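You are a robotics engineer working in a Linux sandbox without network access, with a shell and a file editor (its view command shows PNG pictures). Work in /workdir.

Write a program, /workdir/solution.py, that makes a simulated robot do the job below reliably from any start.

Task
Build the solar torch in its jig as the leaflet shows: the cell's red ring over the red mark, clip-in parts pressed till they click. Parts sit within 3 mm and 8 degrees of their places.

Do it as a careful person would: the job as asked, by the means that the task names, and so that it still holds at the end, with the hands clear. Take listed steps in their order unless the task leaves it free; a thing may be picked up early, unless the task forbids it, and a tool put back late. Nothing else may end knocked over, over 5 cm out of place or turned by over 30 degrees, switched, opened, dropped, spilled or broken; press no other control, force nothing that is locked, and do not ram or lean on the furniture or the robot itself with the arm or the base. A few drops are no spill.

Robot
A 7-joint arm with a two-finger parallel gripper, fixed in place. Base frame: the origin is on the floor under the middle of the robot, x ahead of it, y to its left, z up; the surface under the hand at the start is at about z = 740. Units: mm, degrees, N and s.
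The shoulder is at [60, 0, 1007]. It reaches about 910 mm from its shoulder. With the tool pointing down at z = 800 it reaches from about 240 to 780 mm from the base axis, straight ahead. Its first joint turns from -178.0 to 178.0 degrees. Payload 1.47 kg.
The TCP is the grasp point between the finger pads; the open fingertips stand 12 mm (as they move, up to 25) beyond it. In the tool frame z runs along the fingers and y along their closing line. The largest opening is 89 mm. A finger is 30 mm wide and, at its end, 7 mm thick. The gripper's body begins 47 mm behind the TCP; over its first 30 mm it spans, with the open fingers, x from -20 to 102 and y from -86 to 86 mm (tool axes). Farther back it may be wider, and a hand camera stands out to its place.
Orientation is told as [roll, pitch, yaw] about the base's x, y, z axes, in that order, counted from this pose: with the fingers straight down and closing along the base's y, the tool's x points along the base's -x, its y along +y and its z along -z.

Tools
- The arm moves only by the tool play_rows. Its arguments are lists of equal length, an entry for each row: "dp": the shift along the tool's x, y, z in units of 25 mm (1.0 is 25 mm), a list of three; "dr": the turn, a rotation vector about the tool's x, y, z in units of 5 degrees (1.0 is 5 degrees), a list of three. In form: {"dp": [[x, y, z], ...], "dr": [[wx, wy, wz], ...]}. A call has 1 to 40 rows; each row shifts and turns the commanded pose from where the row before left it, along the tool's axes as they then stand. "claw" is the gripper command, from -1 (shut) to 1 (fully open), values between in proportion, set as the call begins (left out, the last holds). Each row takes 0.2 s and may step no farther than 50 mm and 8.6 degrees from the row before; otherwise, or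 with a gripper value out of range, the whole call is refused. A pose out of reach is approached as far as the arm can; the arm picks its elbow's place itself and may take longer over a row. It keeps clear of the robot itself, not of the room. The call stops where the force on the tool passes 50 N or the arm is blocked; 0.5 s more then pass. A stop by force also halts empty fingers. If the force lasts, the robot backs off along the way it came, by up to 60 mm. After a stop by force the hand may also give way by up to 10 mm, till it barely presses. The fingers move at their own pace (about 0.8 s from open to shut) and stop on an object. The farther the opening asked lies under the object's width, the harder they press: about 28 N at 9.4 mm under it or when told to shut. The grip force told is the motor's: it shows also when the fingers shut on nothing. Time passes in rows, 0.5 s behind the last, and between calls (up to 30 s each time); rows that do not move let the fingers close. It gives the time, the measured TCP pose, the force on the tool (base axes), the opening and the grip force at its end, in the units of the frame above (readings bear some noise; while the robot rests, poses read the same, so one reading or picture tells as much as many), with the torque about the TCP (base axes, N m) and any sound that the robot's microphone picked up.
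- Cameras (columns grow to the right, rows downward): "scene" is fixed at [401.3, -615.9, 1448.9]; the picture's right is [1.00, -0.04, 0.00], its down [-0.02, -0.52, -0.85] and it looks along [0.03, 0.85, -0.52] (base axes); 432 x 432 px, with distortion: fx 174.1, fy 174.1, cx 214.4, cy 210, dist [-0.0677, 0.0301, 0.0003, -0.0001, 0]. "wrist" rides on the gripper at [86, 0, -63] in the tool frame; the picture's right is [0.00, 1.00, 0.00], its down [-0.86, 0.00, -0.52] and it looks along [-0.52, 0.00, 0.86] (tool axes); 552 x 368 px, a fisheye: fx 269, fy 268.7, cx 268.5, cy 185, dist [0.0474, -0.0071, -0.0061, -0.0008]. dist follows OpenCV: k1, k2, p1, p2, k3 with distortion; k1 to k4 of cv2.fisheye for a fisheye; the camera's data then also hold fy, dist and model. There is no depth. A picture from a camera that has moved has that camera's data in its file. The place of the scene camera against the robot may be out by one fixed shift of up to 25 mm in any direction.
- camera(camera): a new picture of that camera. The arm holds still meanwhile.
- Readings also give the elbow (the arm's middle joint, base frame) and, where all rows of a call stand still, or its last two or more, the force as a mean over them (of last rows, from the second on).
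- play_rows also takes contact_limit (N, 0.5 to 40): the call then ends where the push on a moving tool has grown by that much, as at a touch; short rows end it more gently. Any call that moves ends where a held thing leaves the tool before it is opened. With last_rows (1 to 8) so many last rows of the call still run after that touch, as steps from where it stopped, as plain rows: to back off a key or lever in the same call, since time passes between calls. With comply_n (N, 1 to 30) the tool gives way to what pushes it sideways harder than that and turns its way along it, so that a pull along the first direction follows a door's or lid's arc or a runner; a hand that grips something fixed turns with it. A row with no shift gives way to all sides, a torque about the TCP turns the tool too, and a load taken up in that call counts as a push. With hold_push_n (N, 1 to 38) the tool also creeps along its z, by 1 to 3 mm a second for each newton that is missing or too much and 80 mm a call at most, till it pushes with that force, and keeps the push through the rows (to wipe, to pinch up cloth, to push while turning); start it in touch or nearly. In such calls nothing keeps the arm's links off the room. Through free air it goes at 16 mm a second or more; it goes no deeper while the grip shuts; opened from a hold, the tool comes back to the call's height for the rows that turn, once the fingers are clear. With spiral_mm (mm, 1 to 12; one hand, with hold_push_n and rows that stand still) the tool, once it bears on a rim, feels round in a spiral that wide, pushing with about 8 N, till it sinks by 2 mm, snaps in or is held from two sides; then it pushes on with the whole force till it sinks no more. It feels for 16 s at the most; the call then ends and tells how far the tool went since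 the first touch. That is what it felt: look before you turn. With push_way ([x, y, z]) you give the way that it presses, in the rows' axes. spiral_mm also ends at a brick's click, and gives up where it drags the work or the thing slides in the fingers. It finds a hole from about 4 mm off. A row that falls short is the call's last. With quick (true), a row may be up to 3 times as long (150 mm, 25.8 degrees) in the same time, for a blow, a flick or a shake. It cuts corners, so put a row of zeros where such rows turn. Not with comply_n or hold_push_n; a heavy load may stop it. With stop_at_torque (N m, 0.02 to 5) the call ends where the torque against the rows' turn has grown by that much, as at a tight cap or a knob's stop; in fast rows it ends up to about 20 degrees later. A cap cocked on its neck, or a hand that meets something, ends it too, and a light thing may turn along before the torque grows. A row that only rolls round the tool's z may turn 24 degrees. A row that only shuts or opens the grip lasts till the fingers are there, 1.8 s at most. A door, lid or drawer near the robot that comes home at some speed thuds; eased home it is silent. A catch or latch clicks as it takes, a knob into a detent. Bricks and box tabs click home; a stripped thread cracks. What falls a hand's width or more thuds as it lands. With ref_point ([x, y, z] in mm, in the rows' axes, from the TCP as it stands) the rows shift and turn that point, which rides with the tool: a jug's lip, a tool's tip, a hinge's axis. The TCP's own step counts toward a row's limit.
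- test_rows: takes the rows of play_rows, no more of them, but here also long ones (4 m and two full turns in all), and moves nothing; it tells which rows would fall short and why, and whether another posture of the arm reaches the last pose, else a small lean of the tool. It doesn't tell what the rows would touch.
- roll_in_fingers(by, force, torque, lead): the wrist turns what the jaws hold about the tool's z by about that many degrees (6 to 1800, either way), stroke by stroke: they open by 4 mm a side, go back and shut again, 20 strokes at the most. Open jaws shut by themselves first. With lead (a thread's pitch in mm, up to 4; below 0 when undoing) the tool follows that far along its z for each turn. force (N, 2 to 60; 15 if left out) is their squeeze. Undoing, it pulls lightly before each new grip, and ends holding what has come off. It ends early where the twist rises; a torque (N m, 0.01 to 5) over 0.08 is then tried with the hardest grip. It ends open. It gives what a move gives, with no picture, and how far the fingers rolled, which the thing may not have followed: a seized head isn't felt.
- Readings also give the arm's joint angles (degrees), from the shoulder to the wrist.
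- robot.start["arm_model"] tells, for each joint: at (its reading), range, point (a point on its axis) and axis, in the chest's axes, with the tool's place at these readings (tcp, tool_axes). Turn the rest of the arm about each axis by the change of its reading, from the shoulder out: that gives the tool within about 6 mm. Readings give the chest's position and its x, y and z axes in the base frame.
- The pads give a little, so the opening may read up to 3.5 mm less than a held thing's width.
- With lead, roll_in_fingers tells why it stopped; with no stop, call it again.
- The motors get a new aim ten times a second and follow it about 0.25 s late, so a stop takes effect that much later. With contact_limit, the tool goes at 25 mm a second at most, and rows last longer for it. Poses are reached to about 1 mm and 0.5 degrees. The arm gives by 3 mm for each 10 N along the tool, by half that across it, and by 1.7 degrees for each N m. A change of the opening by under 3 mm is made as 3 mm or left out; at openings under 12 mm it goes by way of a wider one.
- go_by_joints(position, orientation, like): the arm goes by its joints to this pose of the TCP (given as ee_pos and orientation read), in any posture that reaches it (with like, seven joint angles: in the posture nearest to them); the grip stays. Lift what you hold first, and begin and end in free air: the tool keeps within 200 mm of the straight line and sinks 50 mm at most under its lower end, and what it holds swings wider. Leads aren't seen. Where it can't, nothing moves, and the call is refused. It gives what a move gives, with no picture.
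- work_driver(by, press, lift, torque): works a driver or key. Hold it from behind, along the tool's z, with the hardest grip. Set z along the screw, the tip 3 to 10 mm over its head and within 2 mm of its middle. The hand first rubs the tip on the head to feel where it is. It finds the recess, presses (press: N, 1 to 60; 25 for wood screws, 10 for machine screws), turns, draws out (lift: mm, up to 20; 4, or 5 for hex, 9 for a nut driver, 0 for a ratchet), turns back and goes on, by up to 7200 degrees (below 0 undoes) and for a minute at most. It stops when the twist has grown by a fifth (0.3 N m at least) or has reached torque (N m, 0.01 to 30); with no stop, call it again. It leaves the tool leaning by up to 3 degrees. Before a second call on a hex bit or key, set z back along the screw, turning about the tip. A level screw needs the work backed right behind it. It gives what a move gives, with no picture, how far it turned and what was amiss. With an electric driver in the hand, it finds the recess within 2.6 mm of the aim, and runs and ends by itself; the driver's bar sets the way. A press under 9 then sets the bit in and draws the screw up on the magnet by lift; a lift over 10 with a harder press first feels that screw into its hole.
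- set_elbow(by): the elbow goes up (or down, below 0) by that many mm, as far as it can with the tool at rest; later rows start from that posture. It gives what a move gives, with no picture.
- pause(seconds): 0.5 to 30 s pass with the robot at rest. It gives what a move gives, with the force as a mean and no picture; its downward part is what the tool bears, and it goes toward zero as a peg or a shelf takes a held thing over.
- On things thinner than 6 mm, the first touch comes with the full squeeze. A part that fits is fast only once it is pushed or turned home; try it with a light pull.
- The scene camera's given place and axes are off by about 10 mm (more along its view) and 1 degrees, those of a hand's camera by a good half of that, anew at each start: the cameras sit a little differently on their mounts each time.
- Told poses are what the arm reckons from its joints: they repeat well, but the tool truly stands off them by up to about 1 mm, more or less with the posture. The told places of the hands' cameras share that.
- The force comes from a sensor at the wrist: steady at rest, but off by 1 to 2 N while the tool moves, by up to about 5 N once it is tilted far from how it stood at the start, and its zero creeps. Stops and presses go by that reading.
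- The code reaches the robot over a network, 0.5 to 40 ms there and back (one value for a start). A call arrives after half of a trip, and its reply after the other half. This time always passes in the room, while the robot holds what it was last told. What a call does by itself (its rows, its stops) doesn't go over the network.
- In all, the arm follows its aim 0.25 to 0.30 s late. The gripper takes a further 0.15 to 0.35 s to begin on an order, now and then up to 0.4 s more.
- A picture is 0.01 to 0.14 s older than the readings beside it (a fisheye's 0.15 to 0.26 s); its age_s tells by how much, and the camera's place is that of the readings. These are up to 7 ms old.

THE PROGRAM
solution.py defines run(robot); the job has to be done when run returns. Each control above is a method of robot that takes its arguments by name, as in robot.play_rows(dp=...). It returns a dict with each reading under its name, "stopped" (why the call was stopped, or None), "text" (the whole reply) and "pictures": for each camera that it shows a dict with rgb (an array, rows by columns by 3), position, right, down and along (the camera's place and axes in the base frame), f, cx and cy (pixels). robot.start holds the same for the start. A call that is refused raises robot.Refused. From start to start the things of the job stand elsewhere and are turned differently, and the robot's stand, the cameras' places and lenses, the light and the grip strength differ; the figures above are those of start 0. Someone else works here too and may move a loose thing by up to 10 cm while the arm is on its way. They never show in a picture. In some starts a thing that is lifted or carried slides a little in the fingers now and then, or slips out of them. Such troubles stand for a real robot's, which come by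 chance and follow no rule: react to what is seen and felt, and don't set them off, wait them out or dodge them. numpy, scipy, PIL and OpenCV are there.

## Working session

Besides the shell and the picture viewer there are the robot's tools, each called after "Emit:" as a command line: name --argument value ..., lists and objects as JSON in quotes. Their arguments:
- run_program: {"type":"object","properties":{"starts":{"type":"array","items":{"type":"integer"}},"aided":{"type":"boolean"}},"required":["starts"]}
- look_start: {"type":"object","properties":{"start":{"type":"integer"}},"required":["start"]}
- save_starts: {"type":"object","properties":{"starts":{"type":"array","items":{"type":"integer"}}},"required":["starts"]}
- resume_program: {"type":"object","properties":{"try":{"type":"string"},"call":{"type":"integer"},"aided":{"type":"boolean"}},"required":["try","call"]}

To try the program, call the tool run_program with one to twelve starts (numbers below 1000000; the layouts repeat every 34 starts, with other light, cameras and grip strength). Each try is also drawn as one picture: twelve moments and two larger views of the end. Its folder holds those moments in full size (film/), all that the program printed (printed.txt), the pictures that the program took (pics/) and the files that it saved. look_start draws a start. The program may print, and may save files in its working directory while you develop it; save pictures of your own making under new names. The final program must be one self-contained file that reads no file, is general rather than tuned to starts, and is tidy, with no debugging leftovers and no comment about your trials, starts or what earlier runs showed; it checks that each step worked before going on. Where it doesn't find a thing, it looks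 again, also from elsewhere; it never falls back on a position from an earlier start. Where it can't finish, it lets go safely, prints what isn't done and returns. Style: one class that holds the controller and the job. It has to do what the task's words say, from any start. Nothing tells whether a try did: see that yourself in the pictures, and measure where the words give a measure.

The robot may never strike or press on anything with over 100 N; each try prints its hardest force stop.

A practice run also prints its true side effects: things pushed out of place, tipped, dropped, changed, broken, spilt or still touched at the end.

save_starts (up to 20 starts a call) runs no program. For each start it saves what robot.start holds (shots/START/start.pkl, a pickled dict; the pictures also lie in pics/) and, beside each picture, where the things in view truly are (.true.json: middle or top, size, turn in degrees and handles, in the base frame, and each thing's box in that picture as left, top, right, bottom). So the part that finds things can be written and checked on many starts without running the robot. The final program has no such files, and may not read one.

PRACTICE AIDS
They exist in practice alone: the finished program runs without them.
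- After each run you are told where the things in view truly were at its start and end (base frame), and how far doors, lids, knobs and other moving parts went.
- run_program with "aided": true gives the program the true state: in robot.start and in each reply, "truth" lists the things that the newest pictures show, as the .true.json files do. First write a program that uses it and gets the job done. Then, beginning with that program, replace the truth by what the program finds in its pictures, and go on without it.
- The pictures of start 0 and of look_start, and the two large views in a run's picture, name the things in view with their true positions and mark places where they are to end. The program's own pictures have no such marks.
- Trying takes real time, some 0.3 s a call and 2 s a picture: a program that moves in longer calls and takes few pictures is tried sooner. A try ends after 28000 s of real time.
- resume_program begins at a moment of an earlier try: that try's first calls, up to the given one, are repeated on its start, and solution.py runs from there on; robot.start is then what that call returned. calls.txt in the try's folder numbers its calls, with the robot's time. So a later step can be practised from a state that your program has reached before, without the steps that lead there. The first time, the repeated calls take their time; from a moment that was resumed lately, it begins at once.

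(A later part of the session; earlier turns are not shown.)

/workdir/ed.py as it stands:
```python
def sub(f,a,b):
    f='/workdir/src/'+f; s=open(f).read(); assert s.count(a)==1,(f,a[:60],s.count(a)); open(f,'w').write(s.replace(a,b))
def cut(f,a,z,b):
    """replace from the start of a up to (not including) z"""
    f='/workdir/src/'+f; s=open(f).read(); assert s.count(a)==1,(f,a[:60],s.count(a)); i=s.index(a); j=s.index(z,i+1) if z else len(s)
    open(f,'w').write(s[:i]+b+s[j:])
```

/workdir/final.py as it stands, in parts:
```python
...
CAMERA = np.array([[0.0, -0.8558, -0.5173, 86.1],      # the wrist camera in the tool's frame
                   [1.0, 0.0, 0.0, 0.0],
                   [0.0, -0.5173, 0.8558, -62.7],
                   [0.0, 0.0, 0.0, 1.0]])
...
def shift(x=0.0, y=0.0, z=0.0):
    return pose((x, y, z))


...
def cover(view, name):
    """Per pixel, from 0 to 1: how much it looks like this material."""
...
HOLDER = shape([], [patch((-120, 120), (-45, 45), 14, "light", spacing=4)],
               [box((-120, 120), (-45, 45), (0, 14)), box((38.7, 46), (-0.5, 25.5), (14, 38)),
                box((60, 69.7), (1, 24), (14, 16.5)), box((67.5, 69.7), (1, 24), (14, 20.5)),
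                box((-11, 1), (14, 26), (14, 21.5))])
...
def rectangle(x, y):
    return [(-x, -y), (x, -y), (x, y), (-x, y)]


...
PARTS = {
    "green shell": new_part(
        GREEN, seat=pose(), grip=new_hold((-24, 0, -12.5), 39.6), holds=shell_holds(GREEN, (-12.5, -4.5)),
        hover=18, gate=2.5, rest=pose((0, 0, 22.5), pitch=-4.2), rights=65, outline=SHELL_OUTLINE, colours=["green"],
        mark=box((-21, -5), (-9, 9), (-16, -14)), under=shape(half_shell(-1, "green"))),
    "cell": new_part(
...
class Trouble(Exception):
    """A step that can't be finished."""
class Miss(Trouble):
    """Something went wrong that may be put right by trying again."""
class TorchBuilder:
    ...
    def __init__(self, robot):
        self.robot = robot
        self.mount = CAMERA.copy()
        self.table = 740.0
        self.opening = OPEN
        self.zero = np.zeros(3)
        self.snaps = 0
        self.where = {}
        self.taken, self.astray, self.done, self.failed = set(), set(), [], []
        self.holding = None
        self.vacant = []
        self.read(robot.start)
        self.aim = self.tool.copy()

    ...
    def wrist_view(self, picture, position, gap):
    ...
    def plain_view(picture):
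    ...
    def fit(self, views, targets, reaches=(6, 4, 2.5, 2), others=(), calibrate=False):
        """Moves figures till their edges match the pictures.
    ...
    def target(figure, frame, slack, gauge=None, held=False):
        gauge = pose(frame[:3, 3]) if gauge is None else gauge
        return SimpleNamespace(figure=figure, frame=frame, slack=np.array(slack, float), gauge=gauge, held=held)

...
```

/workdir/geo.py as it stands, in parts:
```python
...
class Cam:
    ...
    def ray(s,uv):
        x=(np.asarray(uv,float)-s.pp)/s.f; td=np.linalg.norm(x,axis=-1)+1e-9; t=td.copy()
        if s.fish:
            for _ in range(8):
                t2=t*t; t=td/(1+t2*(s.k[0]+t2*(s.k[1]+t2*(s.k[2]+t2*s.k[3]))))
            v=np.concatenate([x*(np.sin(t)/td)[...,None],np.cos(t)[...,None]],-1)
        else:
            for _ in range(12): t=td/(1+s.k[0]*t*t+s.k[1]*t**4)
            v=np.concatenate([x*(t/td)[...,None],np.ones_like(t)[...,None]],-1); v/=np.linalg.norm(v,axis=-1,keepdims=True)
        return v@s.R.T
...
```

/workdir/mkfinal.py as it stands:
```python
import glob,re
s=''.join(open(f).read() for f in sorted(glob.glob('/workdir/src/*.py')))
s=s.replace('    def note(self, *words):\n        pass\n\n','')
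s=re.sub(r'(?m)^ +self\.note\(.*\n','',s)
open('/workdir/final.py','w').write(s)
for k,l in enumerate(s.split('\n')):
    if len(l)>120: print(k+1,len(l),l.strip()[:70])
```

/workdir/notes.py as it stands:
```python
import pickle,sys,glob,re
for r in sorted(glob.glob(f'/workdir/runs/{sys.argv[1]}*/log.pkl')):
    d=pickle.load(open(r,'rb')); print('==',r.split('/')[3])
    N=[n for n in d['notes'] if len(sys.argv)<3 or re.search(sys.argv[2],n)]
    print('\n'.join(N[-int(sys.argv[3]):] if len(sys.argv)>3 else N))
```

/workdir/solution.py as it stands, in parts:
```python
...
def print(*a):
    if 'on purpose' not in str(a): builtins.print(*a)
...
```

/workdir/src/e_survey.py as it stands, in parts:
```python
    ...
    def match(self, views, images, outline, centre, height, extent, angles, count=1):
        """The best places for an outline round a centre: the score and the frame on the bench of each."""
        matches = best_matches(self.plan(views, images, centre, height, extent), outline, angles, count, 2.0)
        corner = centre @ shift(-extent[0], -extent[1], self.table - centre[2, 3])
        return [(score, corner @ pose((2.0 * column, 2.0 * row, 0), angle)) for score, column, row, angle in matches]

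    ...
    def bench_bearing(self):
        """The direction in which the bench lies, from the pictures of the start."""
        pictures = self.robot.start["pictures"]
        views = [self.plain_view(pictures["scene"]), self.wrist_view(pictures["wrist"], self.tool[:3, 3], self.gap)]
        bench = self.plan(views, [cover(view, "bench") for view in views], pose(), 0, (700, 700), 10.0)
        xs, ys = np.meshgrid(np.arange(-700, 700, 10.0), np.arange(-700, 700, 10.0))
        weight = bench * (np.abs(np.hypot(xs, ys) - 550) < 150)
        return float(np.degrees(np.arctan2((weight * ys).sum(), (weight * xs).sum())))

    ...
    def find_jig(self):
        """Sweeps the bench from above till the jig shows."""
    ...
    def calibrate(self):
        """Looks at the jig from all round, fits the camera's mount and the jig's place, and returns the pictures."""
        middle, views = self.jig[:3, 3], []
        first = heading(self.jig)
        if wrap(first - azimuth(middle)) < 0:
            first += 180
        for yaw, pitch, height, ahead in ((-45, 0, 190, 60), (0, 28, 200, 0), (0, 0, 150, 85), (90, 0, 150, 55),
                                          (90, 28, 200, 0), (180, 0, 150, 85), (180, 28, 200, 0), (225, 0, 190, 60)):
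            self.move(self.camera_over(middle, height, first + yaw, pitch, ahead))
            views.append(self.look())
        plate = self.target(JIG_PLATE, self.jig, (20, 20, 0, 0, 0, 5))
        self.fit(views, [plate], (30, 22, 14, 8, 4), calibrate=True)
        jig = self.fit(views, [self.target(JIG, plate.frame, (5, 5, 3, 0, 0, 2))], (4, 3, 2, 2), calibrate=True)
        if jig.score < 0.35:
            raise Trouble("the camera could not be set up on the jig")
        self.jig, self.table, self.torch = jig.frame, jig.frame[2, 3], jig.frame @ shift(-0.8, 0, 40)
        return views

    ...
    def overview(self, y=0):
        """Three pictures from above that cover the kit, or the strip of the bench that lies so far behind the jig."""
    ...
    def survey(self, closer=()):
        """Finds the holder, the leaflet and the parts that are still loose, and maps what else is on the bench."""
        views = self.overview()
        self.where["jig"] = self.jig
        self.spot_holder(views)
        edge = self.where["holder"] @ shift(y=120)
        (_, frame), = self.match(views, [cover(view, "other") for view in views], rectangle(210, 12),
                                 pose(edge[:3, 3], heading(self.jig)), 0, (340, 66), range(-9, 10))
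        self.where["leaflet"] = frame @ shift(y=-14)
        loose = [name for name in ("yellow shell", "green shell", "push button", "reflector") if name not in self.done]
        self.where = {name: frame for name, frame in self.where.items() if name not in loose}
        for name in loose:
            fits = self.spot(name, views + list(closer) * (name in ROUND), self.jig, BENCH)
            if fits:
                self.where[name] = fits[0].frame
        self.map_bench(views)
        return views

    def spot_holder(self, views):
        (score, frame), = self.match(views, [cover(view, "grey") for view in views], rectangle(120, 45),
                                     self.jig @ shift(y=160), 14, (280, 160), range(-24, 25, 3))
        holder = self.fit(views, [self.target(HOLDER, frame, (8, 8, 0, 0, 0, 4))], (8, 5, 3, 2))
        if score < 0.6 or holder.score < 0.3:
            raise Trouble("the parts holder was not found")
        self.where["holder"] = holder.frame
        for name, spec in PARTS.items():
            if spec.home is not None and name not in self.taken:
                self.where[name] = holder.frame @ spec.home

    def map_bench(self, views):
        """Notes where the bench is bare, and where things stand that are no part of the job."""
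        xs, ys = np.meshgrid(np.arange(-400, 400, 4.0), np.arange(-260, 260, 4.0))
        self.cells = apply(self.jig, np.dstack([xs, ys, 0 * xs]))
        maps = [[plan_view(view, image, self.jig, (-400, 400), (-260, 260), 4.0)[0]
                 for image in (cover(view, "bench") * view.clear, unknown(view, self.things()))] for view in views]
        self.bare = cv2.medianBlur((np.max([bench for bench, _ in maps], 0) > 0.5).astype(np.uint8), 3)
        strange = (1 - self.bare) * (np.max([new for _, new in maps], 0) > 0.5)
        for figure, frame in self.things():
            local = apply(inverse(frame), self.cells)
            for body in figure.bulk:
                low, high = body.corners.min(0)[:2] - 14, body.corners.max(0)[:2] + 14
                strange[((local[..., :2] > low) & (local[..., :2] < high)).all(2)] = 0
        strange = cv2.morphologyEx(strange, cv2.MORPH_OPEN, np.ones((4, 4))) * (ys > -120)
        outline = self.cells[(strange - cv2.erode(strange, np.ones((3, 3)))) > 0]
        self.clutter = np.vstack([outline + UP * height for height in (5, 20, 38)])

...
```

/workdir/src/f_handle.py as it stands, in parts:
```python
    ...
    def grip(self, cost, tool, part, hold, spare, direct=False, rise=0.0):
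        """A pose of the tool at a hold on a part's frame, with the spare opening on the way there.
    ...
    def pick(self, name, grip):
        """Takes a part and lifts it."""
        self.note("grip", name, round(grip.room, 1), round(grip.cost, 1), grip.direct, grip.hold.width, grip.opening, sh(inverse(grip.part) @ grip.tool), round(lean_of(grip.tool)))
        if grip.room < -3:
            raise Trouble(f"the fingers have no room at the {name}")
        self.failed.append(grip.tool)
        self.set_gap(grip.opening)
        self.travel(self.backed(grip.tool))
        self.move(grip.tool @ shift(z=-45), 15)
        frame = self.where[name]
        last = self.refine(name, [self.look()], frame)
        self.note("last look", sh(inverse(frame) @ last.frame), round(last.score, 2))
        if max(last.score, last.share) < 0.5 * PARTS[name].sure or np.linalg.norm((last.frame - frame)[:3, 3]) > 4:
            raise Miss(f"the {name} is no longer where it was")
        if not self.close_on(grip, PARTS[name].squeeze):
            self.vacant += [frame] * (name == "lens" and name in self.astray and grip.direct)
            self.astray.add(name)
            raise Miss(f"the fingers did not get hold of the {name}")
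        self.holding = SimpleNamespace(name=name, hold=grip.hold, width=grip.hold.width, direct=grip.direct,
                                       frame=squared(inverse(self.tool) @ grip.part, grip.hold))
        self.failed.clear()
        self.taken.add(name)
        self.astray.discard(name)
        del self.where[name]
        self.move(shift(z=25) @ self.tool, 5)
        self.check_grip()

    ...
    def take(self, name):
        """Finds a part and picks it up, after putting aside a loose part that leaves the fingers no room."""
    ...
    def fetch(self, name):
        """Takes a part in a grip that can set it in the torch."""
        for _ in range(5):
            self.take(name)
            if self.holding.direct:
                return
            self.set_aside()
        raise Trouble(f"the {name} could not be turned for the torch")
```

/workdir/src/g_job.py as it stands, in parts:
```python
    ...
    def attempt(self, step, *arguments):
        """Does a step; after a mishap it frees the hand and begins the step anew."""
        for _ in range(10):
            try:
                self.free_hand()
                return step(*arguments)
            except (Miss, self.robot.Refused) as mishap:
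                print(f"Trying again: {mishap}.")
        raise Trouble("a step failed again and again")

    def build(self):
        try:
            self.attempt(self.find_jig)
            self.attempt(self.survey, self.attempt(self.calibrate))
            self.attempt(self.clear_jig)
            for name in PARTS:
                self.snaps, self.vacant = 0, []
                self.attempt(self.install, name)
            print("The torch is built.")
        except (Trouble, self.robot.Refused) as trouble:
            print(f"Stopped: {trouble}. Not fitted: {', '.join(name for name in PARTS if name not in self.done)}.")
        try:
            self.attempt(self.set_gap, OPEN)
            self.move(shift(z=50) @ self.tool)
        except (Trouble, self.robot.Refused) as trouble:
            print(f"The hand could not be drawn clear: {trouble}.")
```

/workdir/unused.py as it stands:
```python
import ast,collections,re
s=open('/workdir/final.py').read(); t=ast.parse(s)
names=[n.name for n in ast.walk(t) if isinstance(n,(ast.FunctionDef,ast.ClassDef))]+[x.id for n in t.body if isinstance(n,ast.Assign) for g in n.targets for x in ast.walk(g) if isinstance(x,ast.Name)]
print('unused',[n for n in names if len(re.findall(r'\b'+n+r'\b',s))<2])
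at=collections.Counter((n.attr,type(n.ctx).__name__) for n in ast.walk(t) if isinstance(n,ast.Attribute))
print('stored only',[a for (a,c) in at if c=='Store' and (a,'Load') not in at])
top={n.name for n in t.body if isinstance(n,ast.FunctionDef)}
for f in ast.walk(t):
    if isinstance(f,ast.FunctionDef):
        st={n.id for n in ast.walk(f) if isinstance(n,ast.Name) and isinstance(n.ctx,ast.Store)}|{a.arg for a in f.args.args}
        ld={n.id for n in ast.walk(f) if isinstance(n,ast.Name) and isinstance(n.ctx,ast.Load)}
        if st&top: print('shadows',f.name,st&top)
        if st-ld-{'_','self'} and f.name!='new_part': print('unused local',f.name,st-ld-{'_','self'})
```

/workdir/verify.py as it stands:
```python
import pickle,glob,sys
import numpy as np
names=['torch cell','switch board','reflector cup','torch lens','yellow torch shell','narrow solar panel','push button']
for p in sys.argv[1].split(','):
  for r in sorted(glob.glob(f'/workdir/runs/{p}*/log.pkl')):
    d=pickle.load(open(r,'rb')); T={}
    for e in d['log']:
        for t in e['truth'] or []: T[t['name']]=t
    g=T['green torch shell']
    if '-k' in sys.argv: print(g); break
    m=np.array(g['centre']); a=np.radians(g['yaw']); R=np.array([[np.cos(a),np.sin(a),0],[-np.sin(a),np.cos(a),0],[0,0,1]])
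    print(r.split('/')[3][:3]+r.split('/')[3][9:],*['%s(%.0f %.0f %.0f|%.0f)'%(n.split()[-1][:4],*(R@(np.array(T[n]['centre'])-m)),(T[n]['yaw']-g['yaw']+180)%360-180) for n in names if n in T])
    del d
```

Emit:
run_program --starts '[194,195,196,197,198,199]' --aided true

```text
start 194: the program ran to its end; ended at 2352 s after 998 calls; force stops 0; side effects: none; picture: runs/062_start194/film.png
truly, at the start (base frame, mm): green torch shell middle [532.0, 304.0, 751.0], turned -3.0 degrees; switch board middle [717.0, 69.0, 769.0], turned -101.0 degrees; reflector cup middle [614.0, -27.0, 753.0], turned -109.0 degrees; torch cell middle [687.0, 146.0, 758.0], turned 79.0 degrees; yellow torch shell middle [533.0, -125.0, 753.0], turned -178.0 degrees; narrow solar panel middle [733.0, 137.0, 764.0], turned -101.0 degrees; push button middle [519.0, 129.0, 753.0], turned 82.0 degrees; yellow fuse middle [552.0, -279.0, 755.0], turned -90.0 degrees; blue terminal block middle [552.0, -229.0, 755.0], turned -90.0 degrees; green terminal block middle [552.0, -329.0, 755.0], turned 90.0 degrees; relay middle [607.0, -229.0, 761.0], turned -90.0 degrees; grey terminal block middle [607.0, -279.0, 755.0], turned -90.0 degrees; relay middle [607.0, -329.0, 761.0], turned 90.0 degrees; component holder middle [607.0, -279.0, 746.0], turned -90.0 degrees; capacitor middle [662.0, -279.0, 765.0], turned 90.0 degrees; capacitor middle [662.0, -229.0, 765.0], turned -90.0 degrees
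truly, at the end (base frame, mm): green torch shell middle [558.0, 77.0, 768.0], turned -90.0 degrees; yellow torch shell middle [558.0, 77.0, 793.0], turned -89.0 degrees; narrow solar panel middle [557.0, 114.0, 799.0], turned -89.0 degrees; push button middle [558.0, 63.0, 802.0], turned 19.0 degrees; torch parts holder middle [696.0, 67.0, 759.0], turned -101.0 degrees; torch leaflet middle [890.0, 113.0, 873.0], turned -92.0 degrees; relay middle [607.0, -229.0, 761.0], turned -90.0 degrees; mirror disc middle [522.0, 386.0, 748.0], turned -90.0 degrees; capacitor middle [662.0, -229.0, 765.0], turned -90.0 degrees; light bar middle [617.0, 405.0, 769.0], turned -90.0 degrees; thumb bolt middle [723.0, 402.0, 814.0], turned -90.0 degrees; component holder middle [607.0, -279.0, 746.0], turned -90.0 degrees; light bar middle [617.0, 447.0, 769.0], turned -90.0 degrees; capacitor middle [662.0, -279.0, 765.0], turned 90.0 degrees; lantern globe middle [522.0, 468.0, 777.0], turned -90.0 degrees; thumb bolt middle [723.0, 454.0, 814.0], turned -90.0 degrees
Trying again: stopped in row 7: the held thing left the tool; the commanded pose is now the measured one.
The torch is built.

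start 195: the program ran to its end; ended at 2682 s after 1237 calls; force stops 0; side effects: none; picture: runs/062_start195/film.png
truly, at the start (base frame, mm): green torch shell middle [620.0, 406.0, 751.0], turned -5.0 degrees; switch board middle [741.0, 183.0, 769.0], turned -91.0 degrees; reflector cup middle [589.0, 209.0, 761.0], turned 22.0 degrees; torch lens middle [731.0, 74.0, 766.0], turned -91.0 degrees; torch cell middle [697.0, 254.0, 758.0], turned 89.0 degrees; yellow torch shell middle [692.0, -25.0, 753.0], turned -21.0 degrees; narrow solar panel middle [744.0, 253.0, 764.0], turned -91.0 degrees; mirror disc middle [572.0, 486.0, 748.0], turned -90.0 degrees; lantern globe middle [572.0, 568.0, 777.0], turned -90.0 degrees; light bar middle [667.0, 505.0, 769.0], turned -90.0 degrees; light bar middle [667.0, 547.0, 769.0], turned -90.0 degrees; thumb bolt middle [773.0, 502.0, 814.0], turned -90.0 degrees; lamp core middle [572.0, 643.0, 759.0], turned -82.0 degrees
truly, at the end (base frame, mm): green torch shell middle [608.0, 178.0, 768.0], turned -90.0 degrees; torch lens middle [608.0, 102.0, 780.0], turned -91.0 degrees; yellow torch shell middle [608.0, 178.0, 793.0], turned -90.0 degrees; narrow solar panel middle [608.0, 215.0, 799.0], turned -90.0 degrees; push button middle [608.0, 164.0, 802.0], turned -10.0 degrees; torch parts holder middle [720.0, 178.0, 759.0], turned -91.0 degrees; torch leaflet middle [933.0, 157.0, 873.0], turned -90.0 degrees; blue terminal block middle [602.0, -129.0, 755.0], turned -90.0 degrees; relay middle [657.0, -129.0, 761.0], turned -90.0 degrees; mirror disc middle [572.0, 486.0, 748.0], turned -90.0 degrees; capacitor middle [712.0, -129.0, 765.0], turned -90.0 degrees; light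 bar middle [667.0, 505.0, 769.0], turned -90.0 degrees; thumb bolt middle [773.0, 502.0, 814.0], turned -90.0 degrees; grey terminal block middle [657.0, -179.0, 755.0], turned -90.0 degrees; light bar middle [667.0, 547.0, 769.0], turned -90.0 degrees; component holder middle [657.0, -179.0, 746.0], turned -90.0 degrees
Trying again: stopped in row 5: the held thing left the tool; the commanded pose is now the measured one.
Trying again: stopped in row 6: the held thing left the tool; the commanded pose is now the measured one.
Trying again: stopped in row 11: the held thing left the tool; the commanded pose is now the measured one.
Trying again: stopped in row 22: the held thing left the tool; the commanded pose is now the measured one.
Trying again: stopped in row 11: the held thing left the tool; the commanded pose is now the measured one.
Trying again: the push button is not home.
Trying again: the push button is not home.
The torch is built.

start 196: the program ran to its end; ended at 2663 s after 1232 calls; force stops 0; side effects: none; picture: runs/062_start196/film.png
truly, at the start (base frame, mm): green torch shell middle [322.0, -548.0, 751.0], turned -101.0 degrees; switch board middle [69.0, -695.0, 769.0], turned -180.0 degrees; reflector cup middle [72.0, -463.0, 759.0], turned 86.0 degrees; torch lens middle [-40.0, -688.0, 766.0], turned -180.0 degrees; torch cell middle [139.0, -650.0, 758.0], turned 0.0 degrees; yellow torch shell middle [-69.0, -415.0, 753.0], turned 57.0 degrees; narrow solar panel middle [139.0, -696.0, 764.0], turned -180.0 degrees; push button middle [12.0, -642.0, 759.0], turned 104.0 degrees
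truly, at the end (base frame, mm): yellow torch shell middle [128.0, -507.0, 793.0], turned 180.0 degrees; narrow solar panel middle [165.0, -507.0, 799.0], turned 180.0 degrees; push button middle [113.0, -507.0, 802.0], turned 59.0 degrees; torch parts holder middle [65.0, -675.0, 759.0], turned -179.0 degrees; torch leaflet middle [128.0, -841.0, 873.0], turned 180.0 degrees; mirror disc middle [436.0, -472.0, 748.0], turned -180.0 degrees; light bar middle [454.0, -567.0, 769.0], turned -180.0 degrees; thumb bolt middle [451.0, -673.0, 814.0], turned -180.0 degrees; light bar middle [496.0, -567.0, 769.0], turned -180.0 degrees; lantern globe middle [518.0, -472.0, 777.0], turned 180.0 degrees; thumb bolt middle [503.0, -673.0, 814.0], turned -180.0 degrees; light bar holder middle [517.0, -567.0, 749.0], turned -180.0 degrees; light bar middle [538.0, -567.0, 769.0], turned -180.0 degrees
Trying again: a pose is out of reach.
Trying again: stopped in row 3: the held thing left the tool; the commanded pose is now the measured one.
Trying again: a pose is out of reach.
Trying again: stopped in row 3: the held thing left the tool; the commanded pose is now the measured one.
Trying again: a pose is out of reach.
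The torch is built.

start 197: the program ran to its end; ended at 2135 s after 955 calls; force stops 0; side effects: none; picture: runs/062_start197/film.png
truly, at the start (base frame, mm): green torch shell middle [607.0, 302.0, 751.0], turned -9.0 degrees; switch board middle [692.0, 123.0, 769.0], turned -86.0 degrees; reflector cup middle [629.0, 7.0, 762.0], turned -179.0 degrees; torch lens middle [692.0, 13.0, 766.0], turned -86.0 degrees; torch cell middle [643.0, 189.0, 758.0], turned 94.0 degrees; yellow torch shell middle [625.0, -101.0, 753.0], turned 0.0 degrees; narrow solar panel middle [689.0, 192.0, 764.0], turned -86.0 degrees; blue terminal block middle [552.0, -179.0, 755.0], turned -90.0 degrees
truly, at the end (base frame, mm): green torch shell middle [557.0, 128.0, 768.0], turned -90.0 degrees; yellow torch shell middle [557.0, 128.0, 793.0], turned -89.0 degrees; narrow solar panel middle [556.0, 165.0, 799.0], turned -88.0 degrees; push button middle [557.0, 113.0, 802.0], turned 41.0 degrees; torch parts holder middle [672.0, 116.0, 759.0], turned -87.0 degrees; torch leaflet middle [891.0, 128.0, 873.0], turned -90.0 degrees; relay middle [607.0, -180.0, 761.0], turned -90.0 degrees; mirror disc middle [522.0, 436.0, 748.0], turned -90.0 degrees; capacitor middle [662.0, -180.0, 765.0], turned -90.0 degrees; light bar middle [617.0, 454.0, 769.0], turned -90.0 degrees; thumb bolt middle [723.0, 451.0, 814.0], turned -90.0 degrees; light bar middle [617.0, 496.0, 769.0], turned -90.0 degrees; component holder middle [607.0, -230.0, 746.0], turned -90.0 degrees; capacitor middle [662.0, -230.0, 765.0], turned 90.0 degrees; lantern globe middle [522.0, 518.0, 777.0], turned -90.0 degrees; thumb bolt middle [723.0, 503.0, 814.0], turned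 -90.0 degrees
Trying again: real slip.
solution.py:1832: RuntimeWarning: invalid value encountered in arcsin
  def sh(f): return '(%.1f %.1f %.1f y%.1f p%.1f r%.1f)'%(*f[:3,3],heading(f),-np.degrees(np.arcsin(f[2,0])),np.degrees(np.arctan2(f[2,1],f[2,2])))
Trying again: the fingers did not get hold of the push button.
Trying again: the push button is not home.
Trying again: the push button is not home.
Trying again: a pose is out of reach.
The torch is built.

start 198: the program ran to its end; ended at 2078 s after 1029 calls; force stops 0; side effects: none; picture: runs/062_start198/film.png
truly, at the start (base frame, mm): green torch shell middle [208.0, -466.0, 751.0], turned -107.0 degrees; switch board middle [34.0, -683.0, 769.0], turned 177.0 degrees; reflector cup middle [273.0, -608.0, 753.0], turned -93.0 degrees; torch lens middle [-74.0, -668.0, 766.0], turned 177.0 degrees; torch cell middle [107.0, -642.0, 758.0], turned -3.0 degrees; yellow torch shell middle [-130.0, -437.0, 753.0], turned -132.0 degrees; narrow solar panel middle [104.0, -689.0, 764.0], turned 177.0 degrees; push button middle [-117.0, -603.0, 745.0], turned -63.0 degrees; blue terminal block middle [-279.0, -502.0, 755.0], turned 180.0 degrees; yellow fuse middle [-329.0, -502.0, 755.0], turned 180.0 degrees; relay middle [-280.0, -557.0, 761.0], turned 180.0 degrees; green terminal block middle [-380.0, -502.0, 755.0], turned 0.0 degrees; grey terminal block middle [-329.0, -557.0, 755.0], turned 180.0 degrees; capacitor middle [-280.0, -612.0, 765.0], turned -180.0 degrees; component holder middle [-330.0, -557.0, 746.0], turned -180.0 degrees; relay middle [-380.0, -557.0, 761.0], turned 0.0 degrees
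truly, at the end (base frame, mm): green torch shell middle [28.0, -508.0, 768.0], turned -180.0 degrees; yellow torch shell middle [28.0, -508.0, 793.0], turned -180.0 degrees; narrow solar panel middle [65.0, -507.0, 799.0], turned 0.0 degrees; push button middle [13.0, -508.0, 802.0], turned 120.0 degrees; torch parts holder middle [30.0, -662.0, 759.0], turned 177.0 degrees; torch leaflet middle [28.0, -841.0, 873.0], turned 180.0 degrees; mirror disc middle [336.0, -472.0, 748.0], turned -180.0 degrees; capacitor middle [-280.0, -612.0, 765.0], turned -180.0 degrees; light bar middle [354.0, -567.0, 769.0], turned -180.0 degrees; thumb bolt middle [351.0, -673.0, 814.0], turned -180.0 degrees; light bar middle [396.0, -567.0, 769.0], turned -180.0 degrees; component holder middle [-330.0, -557.0, 746.0], turned -180.0 degrees; capacitor middle [-330.0, -612.0, 765.0], turned 0.0 degrees; lantern globe middle [418.0, -472.0, 777.0], turned 180.0 degrees; thumb bolt middle [403.0, -673.0, 814.0], turned -180.0 degrees; light bar holder middle [417.0, -567.0, 749.0], turned -180.0 degrees
Trying again: the switch board has slipped.
Trying again: stopped in row 1: the held thing left the tool; the commanded pose is now the measured one.
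Trying again: stopped in row 6: the held thing left the tool; the commanded pose is now the measured one.
Trying again: a pose is out of reach.
Trying again: stopped in row 16: the held thing left the tool; the commanded pose is now the measured one.
The torch is built.

start 199: the program ran to its end; ended at 1909 s after 862 calls; force stops 0; side effects: none; picture: runs/062_start199/film.png
truly, at the start (base frame, mm): green torch shell middle [526.0, 195.0, 751.0], turned -11.0 degrees; switch board middle [767.0, 33.0, 769.0], turned -90.0 degrees; reflector cup middle [688.0, -8.0, 753.0], turned -116.0 degrees; torch lens middle [759.0, -76.0, 766.0], turned -90.0 degrees; torch cell middle [723.0, 103.0, 758.0], turned 90.0 degrees; yellow torch shell middle [688.0, -155.0, 753.0], turned -10.0 degrees; narrow solar panel middle [769.0, 103.0, 764.0], turned -90.0 degrees; push button middle [731.0, 250.0, 745.0], turned 147.0 degrees; blue terminal block middle [602.0, -279.0, 755.0], turned -90.0 degrees; relay middle [657.0, -279.0, 761.0], turned -90.0 degrees; torch parts holder middle [747.0, 28.0, 759.0], turned -90.0 degrees; yellow fuse middle [602.0, -329.0, 755.0], turned -90.0 degrees
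truly, at the end (base frame, mm): green torch shell middle [608.0, 28.0, 768.0], turned -90.0 degrees; yellow torch shell middle [608.0, 28.0, 793.0], turned -90.0 degrees; narrow solar panel middle [608.0, 65.0, 799.0], turned -90.0 degrees; push button middle [608.0, 13.0, 802.0], turned 142.0 degrees; torch parts holder middle [747.0, 28.0, 759.0], turned -90.0 degrees; torch leaflet middle [907.0, -97.0, 873.0], turned -90.0 degrees; mirror disc middle [572.0, 336.0, 748.0], turned -90.0 degrees; light bar middle [667.0, 355.0, 769.0], turned -90.0 degrees; thumb bolt middle [773.0, 352.0, 814.0], turned -90.0 degrees; light bar middle [667.0, 397.0, 769.0], turned -90.0 degrees; component holder middle [657.0, -329.0, 746.0], turned -90.0 degrees; lantern globe middle [572.0, 418.0, 777.0], turned -90.0 degrees; thumb bolt middle [773.0, 404.0, 814.0], turned -90.0 degrees; light bar holder middle [667.0, 418.0, 749.0], turned -90.0 degrees; light bar middle [667.0, 439.0, 769.0], turned -90.0 degrees
Trying again: the push button is not home.
Trying again: the push button is not home.
The torch is built.
```

```bash
cd /workdir && cp -r src src_bak_062 && python3 verify.py 062 | cut -c1-220; python3 notes.py 062 'push button' | grep -v "last look\|held" | sed -n 1,200p | awk '/==/{p=($2~/199|197/)} p' | cut -c1-125 | head -70
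```

```text
062194 cell(-40 0 6|1) boar(15 -0 18|0) cup(57 -0 12|0) lens(76 -0 12|1) shel(0 0 25|1) pane(-37 -1 31|1) butt(14 -0 34|109)
062195 cell(-40 -1 6|1) boar(14 -0 18|1) cup(57 -0 12|0) lens(76 -0 12|-1) shel(0 0 25|0) pane(-37 0 31|0) butt(14 -0 34|80)
062196 cell(-40 -0 6|0) boar(15 0 18|0) cup(57 -1 12|-1) lens(77 -1 12|0) shel(0 0 25|0) pane(-37 -0 31|0) butt(15 0 34|-121)
062197 cell(-40 0 6|1) boar(14 -0 18|0) cup(57 -0 12|0) lens(77 -0 12|-180) shel(0 0 25|1) pane(-37 -1 31|2) butt(15 -0 34|131)
062198 cell(-40 0 6|0) boar(15 -0 18|0) cup(58 -0 12|0) lens(76 -0 12|0) shel(0 0 25|0) pane(-37 -1 31|-180) butt(15 -0 34|-60)
062199 cell(-40 0 6|0) boar(15 -0 18|0) cup(58 -0 12|0) lens(75 -0 12|0) shel(0 0 25|0) pane(-37 0 31|0) butt(15 -0 34|-128)
== 062_start197
533 looked push button 0.96 (98.3 198.0 0.0 y0.0 p-0.0 r0.0)
533 grip push button 2.5 0.2 True 13 25 (0.0 0.0 28.6 y-0.0 p-0.0 r180.0) 0
547 DROP push button 6 25 (74.3 141.0 119.3 y118.1 p-0.1 r179.9)
554 looked push button 1.0 (46.4 178.8 7.3 y84.5 p-20.2 r92.8)
560 looked push button 0.99 (46.6 179.2 7.2 y89.8 p65.0 r95.6)
566 looked push button 1.0 (56.9 178.4 6.9 y88.7 p65.0 r-86.3)
579 grip push button -2.4 38.0 False 13 19 (22.6 0.0 17.0 y-111.4 pnan r-71.8) 5
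591 !! Miss the fingers did not get hold of the push button
599 looked push button 1.0 (56.9 178.4 7.1 y87.8 p64.9 r-88.1)
605 looked push button 1.0 (56.9 178.3 7.0 y87.0 p64.9 r-89.0)
628 grip push button -2.3 53.0 False 13 19 (22.6 0.0 17.0 y-109.1 pnan r-71.2) 5
656 looked push button 0.99 (-0.1 -111.2 0.5 y89.5 p0.3 r-0.2)
656 grip push button 2.5 0.0 True 13 25 (0.0 0.0 28.6 y-0.0 p-0.0 r180.0) 0
691 top push button -0.1 -0.0 0
692 !! Miss the push button is not home
699 looked push button 1.0 (14.7 -0.7 57.1 y0.9 p-0.4 r0.4)
712 top push button -0.2 0.0 0
713 !! Miss the push button is not home
720 looked push button 0.99 (14.5 -0.3 68.1 y-4.3 p1.4 r179.0)
726 looked push button 1.0 (14.2 -0.6 56.9 y-19.2 p0.0 r-2.0)
763 grip push button 2.5 142.8 False 13 25 (-14.1 -0.0 -18.8 y-180.0 p-60.0 r-0.0) 58
789 looked push button 1.0 (-11.6 -110.5 0.6 y89.5 p0.2 r0.0)
823 grip push button 2.5 144.2 False 13 25 (-14.1 -0.0 -16.8 y-0.0 p60.0 r0.0) 60
834 looked push button 1.0 (-11.7 -110.9 11.6 y94.5 p-3.6 r-179.2)
840 looked push button 1.0 (-11.7 -110.1 11.4 y94.5 p4.5 r-179.4)
860 grip push button 2.5 144.2 False 13 25 (-14.1 0.0 -16.8 y-0.0 p60.0 r0.0) 60
888 looked push button 1.0 (1.0 -119.1 7.3 y14.0 p88.7 r15.3)
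893 grip push button 2.5 27.9 False 13 25 (-20.8 -0.0 23.8 y180.0 p30.0 r-180.0) 59
919 looked push button 1.0 (-0.2 -111.6 -0.2 y89.6 p1.7 r0.3)
919 grip push button 2.5 0.0 True 13 25 (0.0 0.0 28.6 y-0.0 p-0.0 r180.0) 0
950 top push button 0.9 -0.2 1
954 seated push button (0.9 -0.4 -0.2 y-0.0 p0.0 r0.0) 1.0
== 062_start199
597 looked push button 0.92 (-223.1 123.5 -0.1 y0.0 p-0.0 r0.0)
597 grip push button 2.5 0.0 True 13 25 (0.0 0.0 28.6 y-0.0 p-0.0 r180.0) 0
609 DROP push button 6 18 (-121.7 71.1 120.3 y60.6 p-0.6 r-179.4)
616 looked push button 1.0 (-147.7 91.7 6.6 y71.4 p-23.9 r-91.4)
622 looked push button 1.0 (-147.8 91.6 6.7 y70.6 p-23.9 r-90.8)
628 looked push button 1.0 (-157.4 94.9 6.6 y70.7 p-23.9 r89.2)
646 grip push button 2.3 38.2 False 13 19 (-22.6 -0.0 14.0 y161.4 p-90.0 r-167.4) 6
675 looked push button 0.99 (1.5 -112.1 -0.0 y95.2 p0.1 r-0.0)
675 grip push button 2.5 0.0 True 13 25 (0.0 0.0 28.6 y-0.0 p-0.0 r180.0) 0
711 top push button -0.3 0.0 0
712 !! Miss the push button is not home
719 looked push button 1.0 (14.6 0.8 56.9 y0.2 p0.3 r0.3)
733 top push button -0.3 0.1 0
734 !! Miss the push button is not home
741 looked push button 1.0 (14.3 1.0 67.7 y0.2 p0.2 r179.9)
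747 looked push button 1.0 (14.2 0.9 67.8 y0.2 p-0.2 r179.9)
794 grip push button 2.5 142.7 False 13 25 (-14.1 0.0 -18.8 y180.0 p-60.0 r0.0) 60
822 looked push button 1.0 (8.1 -109.7 -0.6 y90.2 p0.9 r6.0)
822 grip push button 2.5 0.0 True 13 25 (0.0 0.0 28.6 y-0.0 p-0.0 r180.0) 0
857 top push button 0.8 0.1 1
861 seated push button (0.5 0.6 -0.1 y0.0 p0.0 r-0.0) 0.99
```

```bash
cd /workdir && python3 mkfinal.py && python3 unused.py; python3 -m pyflakes final.py 2>&1 | head; wc final.py; grep -n "note\|print(" final.py
```

```text
unused ['run', '__init__']
stored only []
python3.13: No module named pyflakes
 1778 11608 94862 final.py
1756:                print(f"Trying again: {mishap}.")
1767:            print("The torch is built.")
1769:            print(f"Stopped: {trouble}. Not fitted: {', '.join(name for name in PARTS if name not in self.done)}.")
1774:            print(f"The hand could not be drawn clear: {trouble}.")
```

```bash
cd /workdir && PYTHONPATH=. python3 - <<'EOF'
from ed import *
sub('f_handle.py',"""        if grip.room < -3:
            raise Trouble(f"the fingers have no room at the {name}")
""","""        if grip.room < -3:
            self.astray.add(name)
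            raise Miss(f"the fingers have no room at the {name}")
""")
sub('f_handle.py',"        for _ in range(5):\n            self.take(name)","        for _ in range(8):\n            self.take(name)")
sub('g_job.py',"for _ in range(10):","for _ in range(12):")
sub('g_job.py',"""    def build(self):
        try:""","""    def build(self):
        \"\"\"Does the job. However it ends, the hand lays down what it holds and draws clear.\"\"\"
        try:""")
sub('g_job.py',"""        except (Trouble, self.robot.Refused) as trouble:
            print(f"Stopped""","""        except Exception as trouble:
            print(f"Stopped""")
EOF
python3 mkfinal.py && python3 unused.py; tail -50 final.py; cp final.py solution.py; python3 -m py_compile solution.py; grep -n "open(\|pickle\|truth\|sh(" solution.py | head
```

```text
unused ['run', '__init__']
stored only []
            raise Miss(f"the {name} is not home")
        self.done.append(name)
        self.where.update({other: self.torch @ PARTS[other].seat for other in self.done})

    # --------------------------------------------------------------------------------- the job

    def free_hand(self):
        """Lays down what the hand still holds and draws it back from the bench."""
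        held = self.holding
        if held is not None and not self.pinches():
            lost = self.tool @ held.frame
            self.where[held.name] = pose((*lost[:2, 3], self.table), heading(lost)) @ PARTS[held.name].rest
            self.astray.add(held.name)
            self.holding = None
        if self.tool[2, 3] < self.table + CLEAR_HEIGHT - 20:
            self.move(self.backed(self.tool), 10)
        if self.holding is not None:
            self.set_aside()

    def attempt(self, step, *arguments):
        """Does a step; after a mishap it frees the hand and begins the step anew."""
        for _ in range(12):
            try:
                self.free_hand()
                return step(*arguments)
            except (Miss, self.robot.Refused) as mishap:
                print(f"Trying again: {mishap}.")
        raise Trouble("a step failed again and again")

    def build(self):
        """Does the job. However it ends, the hand lays down what it holds and draws clear."""
        try:
            self.attempt(self.find_jig)
            self.attempt(self.survey, self.attempt(self.calibrate))
            self.attempt(self.clear_jig)
            for name in PARTS:
                self.snaps, self.vacant = 0, []
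                self.attempt(self.install, name)
            print("The torch is built.")
        except Exception as trouble:
            print(f"Stopped: {trouble}. Not fitted: {', '.join(name for name in PARTS if name not in self.done)}.")
        try:
            self.attempt(self.set_gap, OPEN)
            self.move(shift(z=50) @ self.tool)
        except (Trouble, self.robot.Refused) as trouble:
            print(f"The hand could not be drawn clear: {trouble}.")


def run(robot):
    TorchBuilder(robot).build()
```

```bash
cd /workdir && PYTHONPATH=. python3 - <<'EOF'
from ed import *
sub('e_survey.py','''        pictures = self.robot.start["pictures"]
        views = [self.plain_view(pictures["scene"]), self.wrist_view(pictures["wrist"], self.tool[:3, 3], self.gap)]
''','''        start = self.robot.start
        views = [self.plain_view(start["pictures"]["scene"]),
                 self.wrist_view(start["pictures"]["wrist"], start["ee_pos"], start["finger_gap"])]
''')
sub('e_survey.py','''            raise Trouble("the camera could not be set up on the jig")''','''            self.mount = CAMERA.copy()
            raise Miss("the camera could not be set up on the jig")''')
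sub('e_survey.py','''        views = self.overview()
        self.where["jig"] = self.jig
        self.spot_holder(views)
''','''        self.where["jig"] = self.jig
        views = self.find_holder()
''')
cut('e_survey.py','    def spot_holder(self, views):','    def map_bench','''    def find_holder(self):
        """Looks over the kit, from more places if need be, till the holder shows; returns the pictures."""
        views = []
        for y in (0, 60, -130):
            views += self.overview(y)
            (score, frame), = self.match(views, [cover(view, "grey") for view in views], rectangle(120, 45),
                                         self.jig @ shift(y=160), 14, (280, 160), range(-24, 25, 3))
            holder = self.fit(views, [self.target(HOLDER, frame, (8, 8, 0, 0, 0, 4))], (8, 5, 3, 2))
            if score >= 0.6 and holder.score >= 0.3:
                self.where["holder"] = holder.frame
                self.where.update({name: holder.frame @ spec.home for name, spec in PARTS.items()
                                   if spec.home is not None and name not in self.taken})
                return views
        raise Trouble("the parts holder was not found")

''')
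sub('g_job.py','''            self.attempt(self.find_jig)
            self.attempt(self.survey, self.attempt(self.calibrate))
''','''            self.attempt(self.set_up)
''')
sub('g_job.py','''    def free_hand(self):''','''    def set_up(self):
        """Finds the jig, sets the camera up on it and surveys the bench."""
        self.find_jig()
        self.survey(self.calibrate())

    def free_hand(self):''')
EOF
sed -n '/def survey/,/def map_bench/p' src/e_survey.py; python3 mkfinal.py && python3 unused.py; cp final.py solution.py; python3 -m py_compile solution.py
```

```text
    def survey(self, closer=()):
        """Finds the holder, the leaflet and the parts that are still loose, and maps what else is on the bench."""
        self.where["jig"] = self.jig
        views = self.find_holder()
        edge = self.where["holder"] @ shift(y=120)
        (_, frame), = self.match(views, [cover(view, "other") for view in views], rectangle(210, 12),
                                 pose(edge[:3, 3], heading(self.jig)), 0, (340, 66), range(-9, 10))
        self.where["leaflet"] = frame @ shift(y=-14)
        loose = [name for name in ("yellow shell", "green shell", "push button", "reflector") if name not in self.done]
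        self.where = {name: frame for name, frame in self.where.items() if name not in loose}
        for name in loose:
            fits = self.spot(name, views + list(closer) * (name in ROUND), self.jig, BENCH)
            if fits:
                self.where[name] = fits[0].frame
        self.map_bench(views)
        return views

    def find_holder(self):
        """Looks over the kit, from more places if need be, till the holder shows; returns the pictures."""
        views = []
        for y in (0, 60, -130):
            views += self.overview(y)
            (score, frame), = self.match(views, [cover(view, "grey") for view in views], rectangle(120, 45),
                                         self.jig @ shift(y=160), 14, (280, 160), range(-24, 25, 3))
            holder = self.fit(views, [self.target(HOLDER, frame, (8, 8, 0, 0, 0, 4))], (8, 5, 3, 2))
            if score >= 0.6 and holder.score >= 0.3:
                self.where["holder"] = holder.frame
                self.where.update({name: holder.frame @ spec.home for name, spec in PARTS.items()
                                   if spec.home is not None and name not in self.taken})
                return views
        raise Trouble("the parts holder was not found")

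    def map_bench(self, views):
unused ['run', '__init__']
stored only []
```

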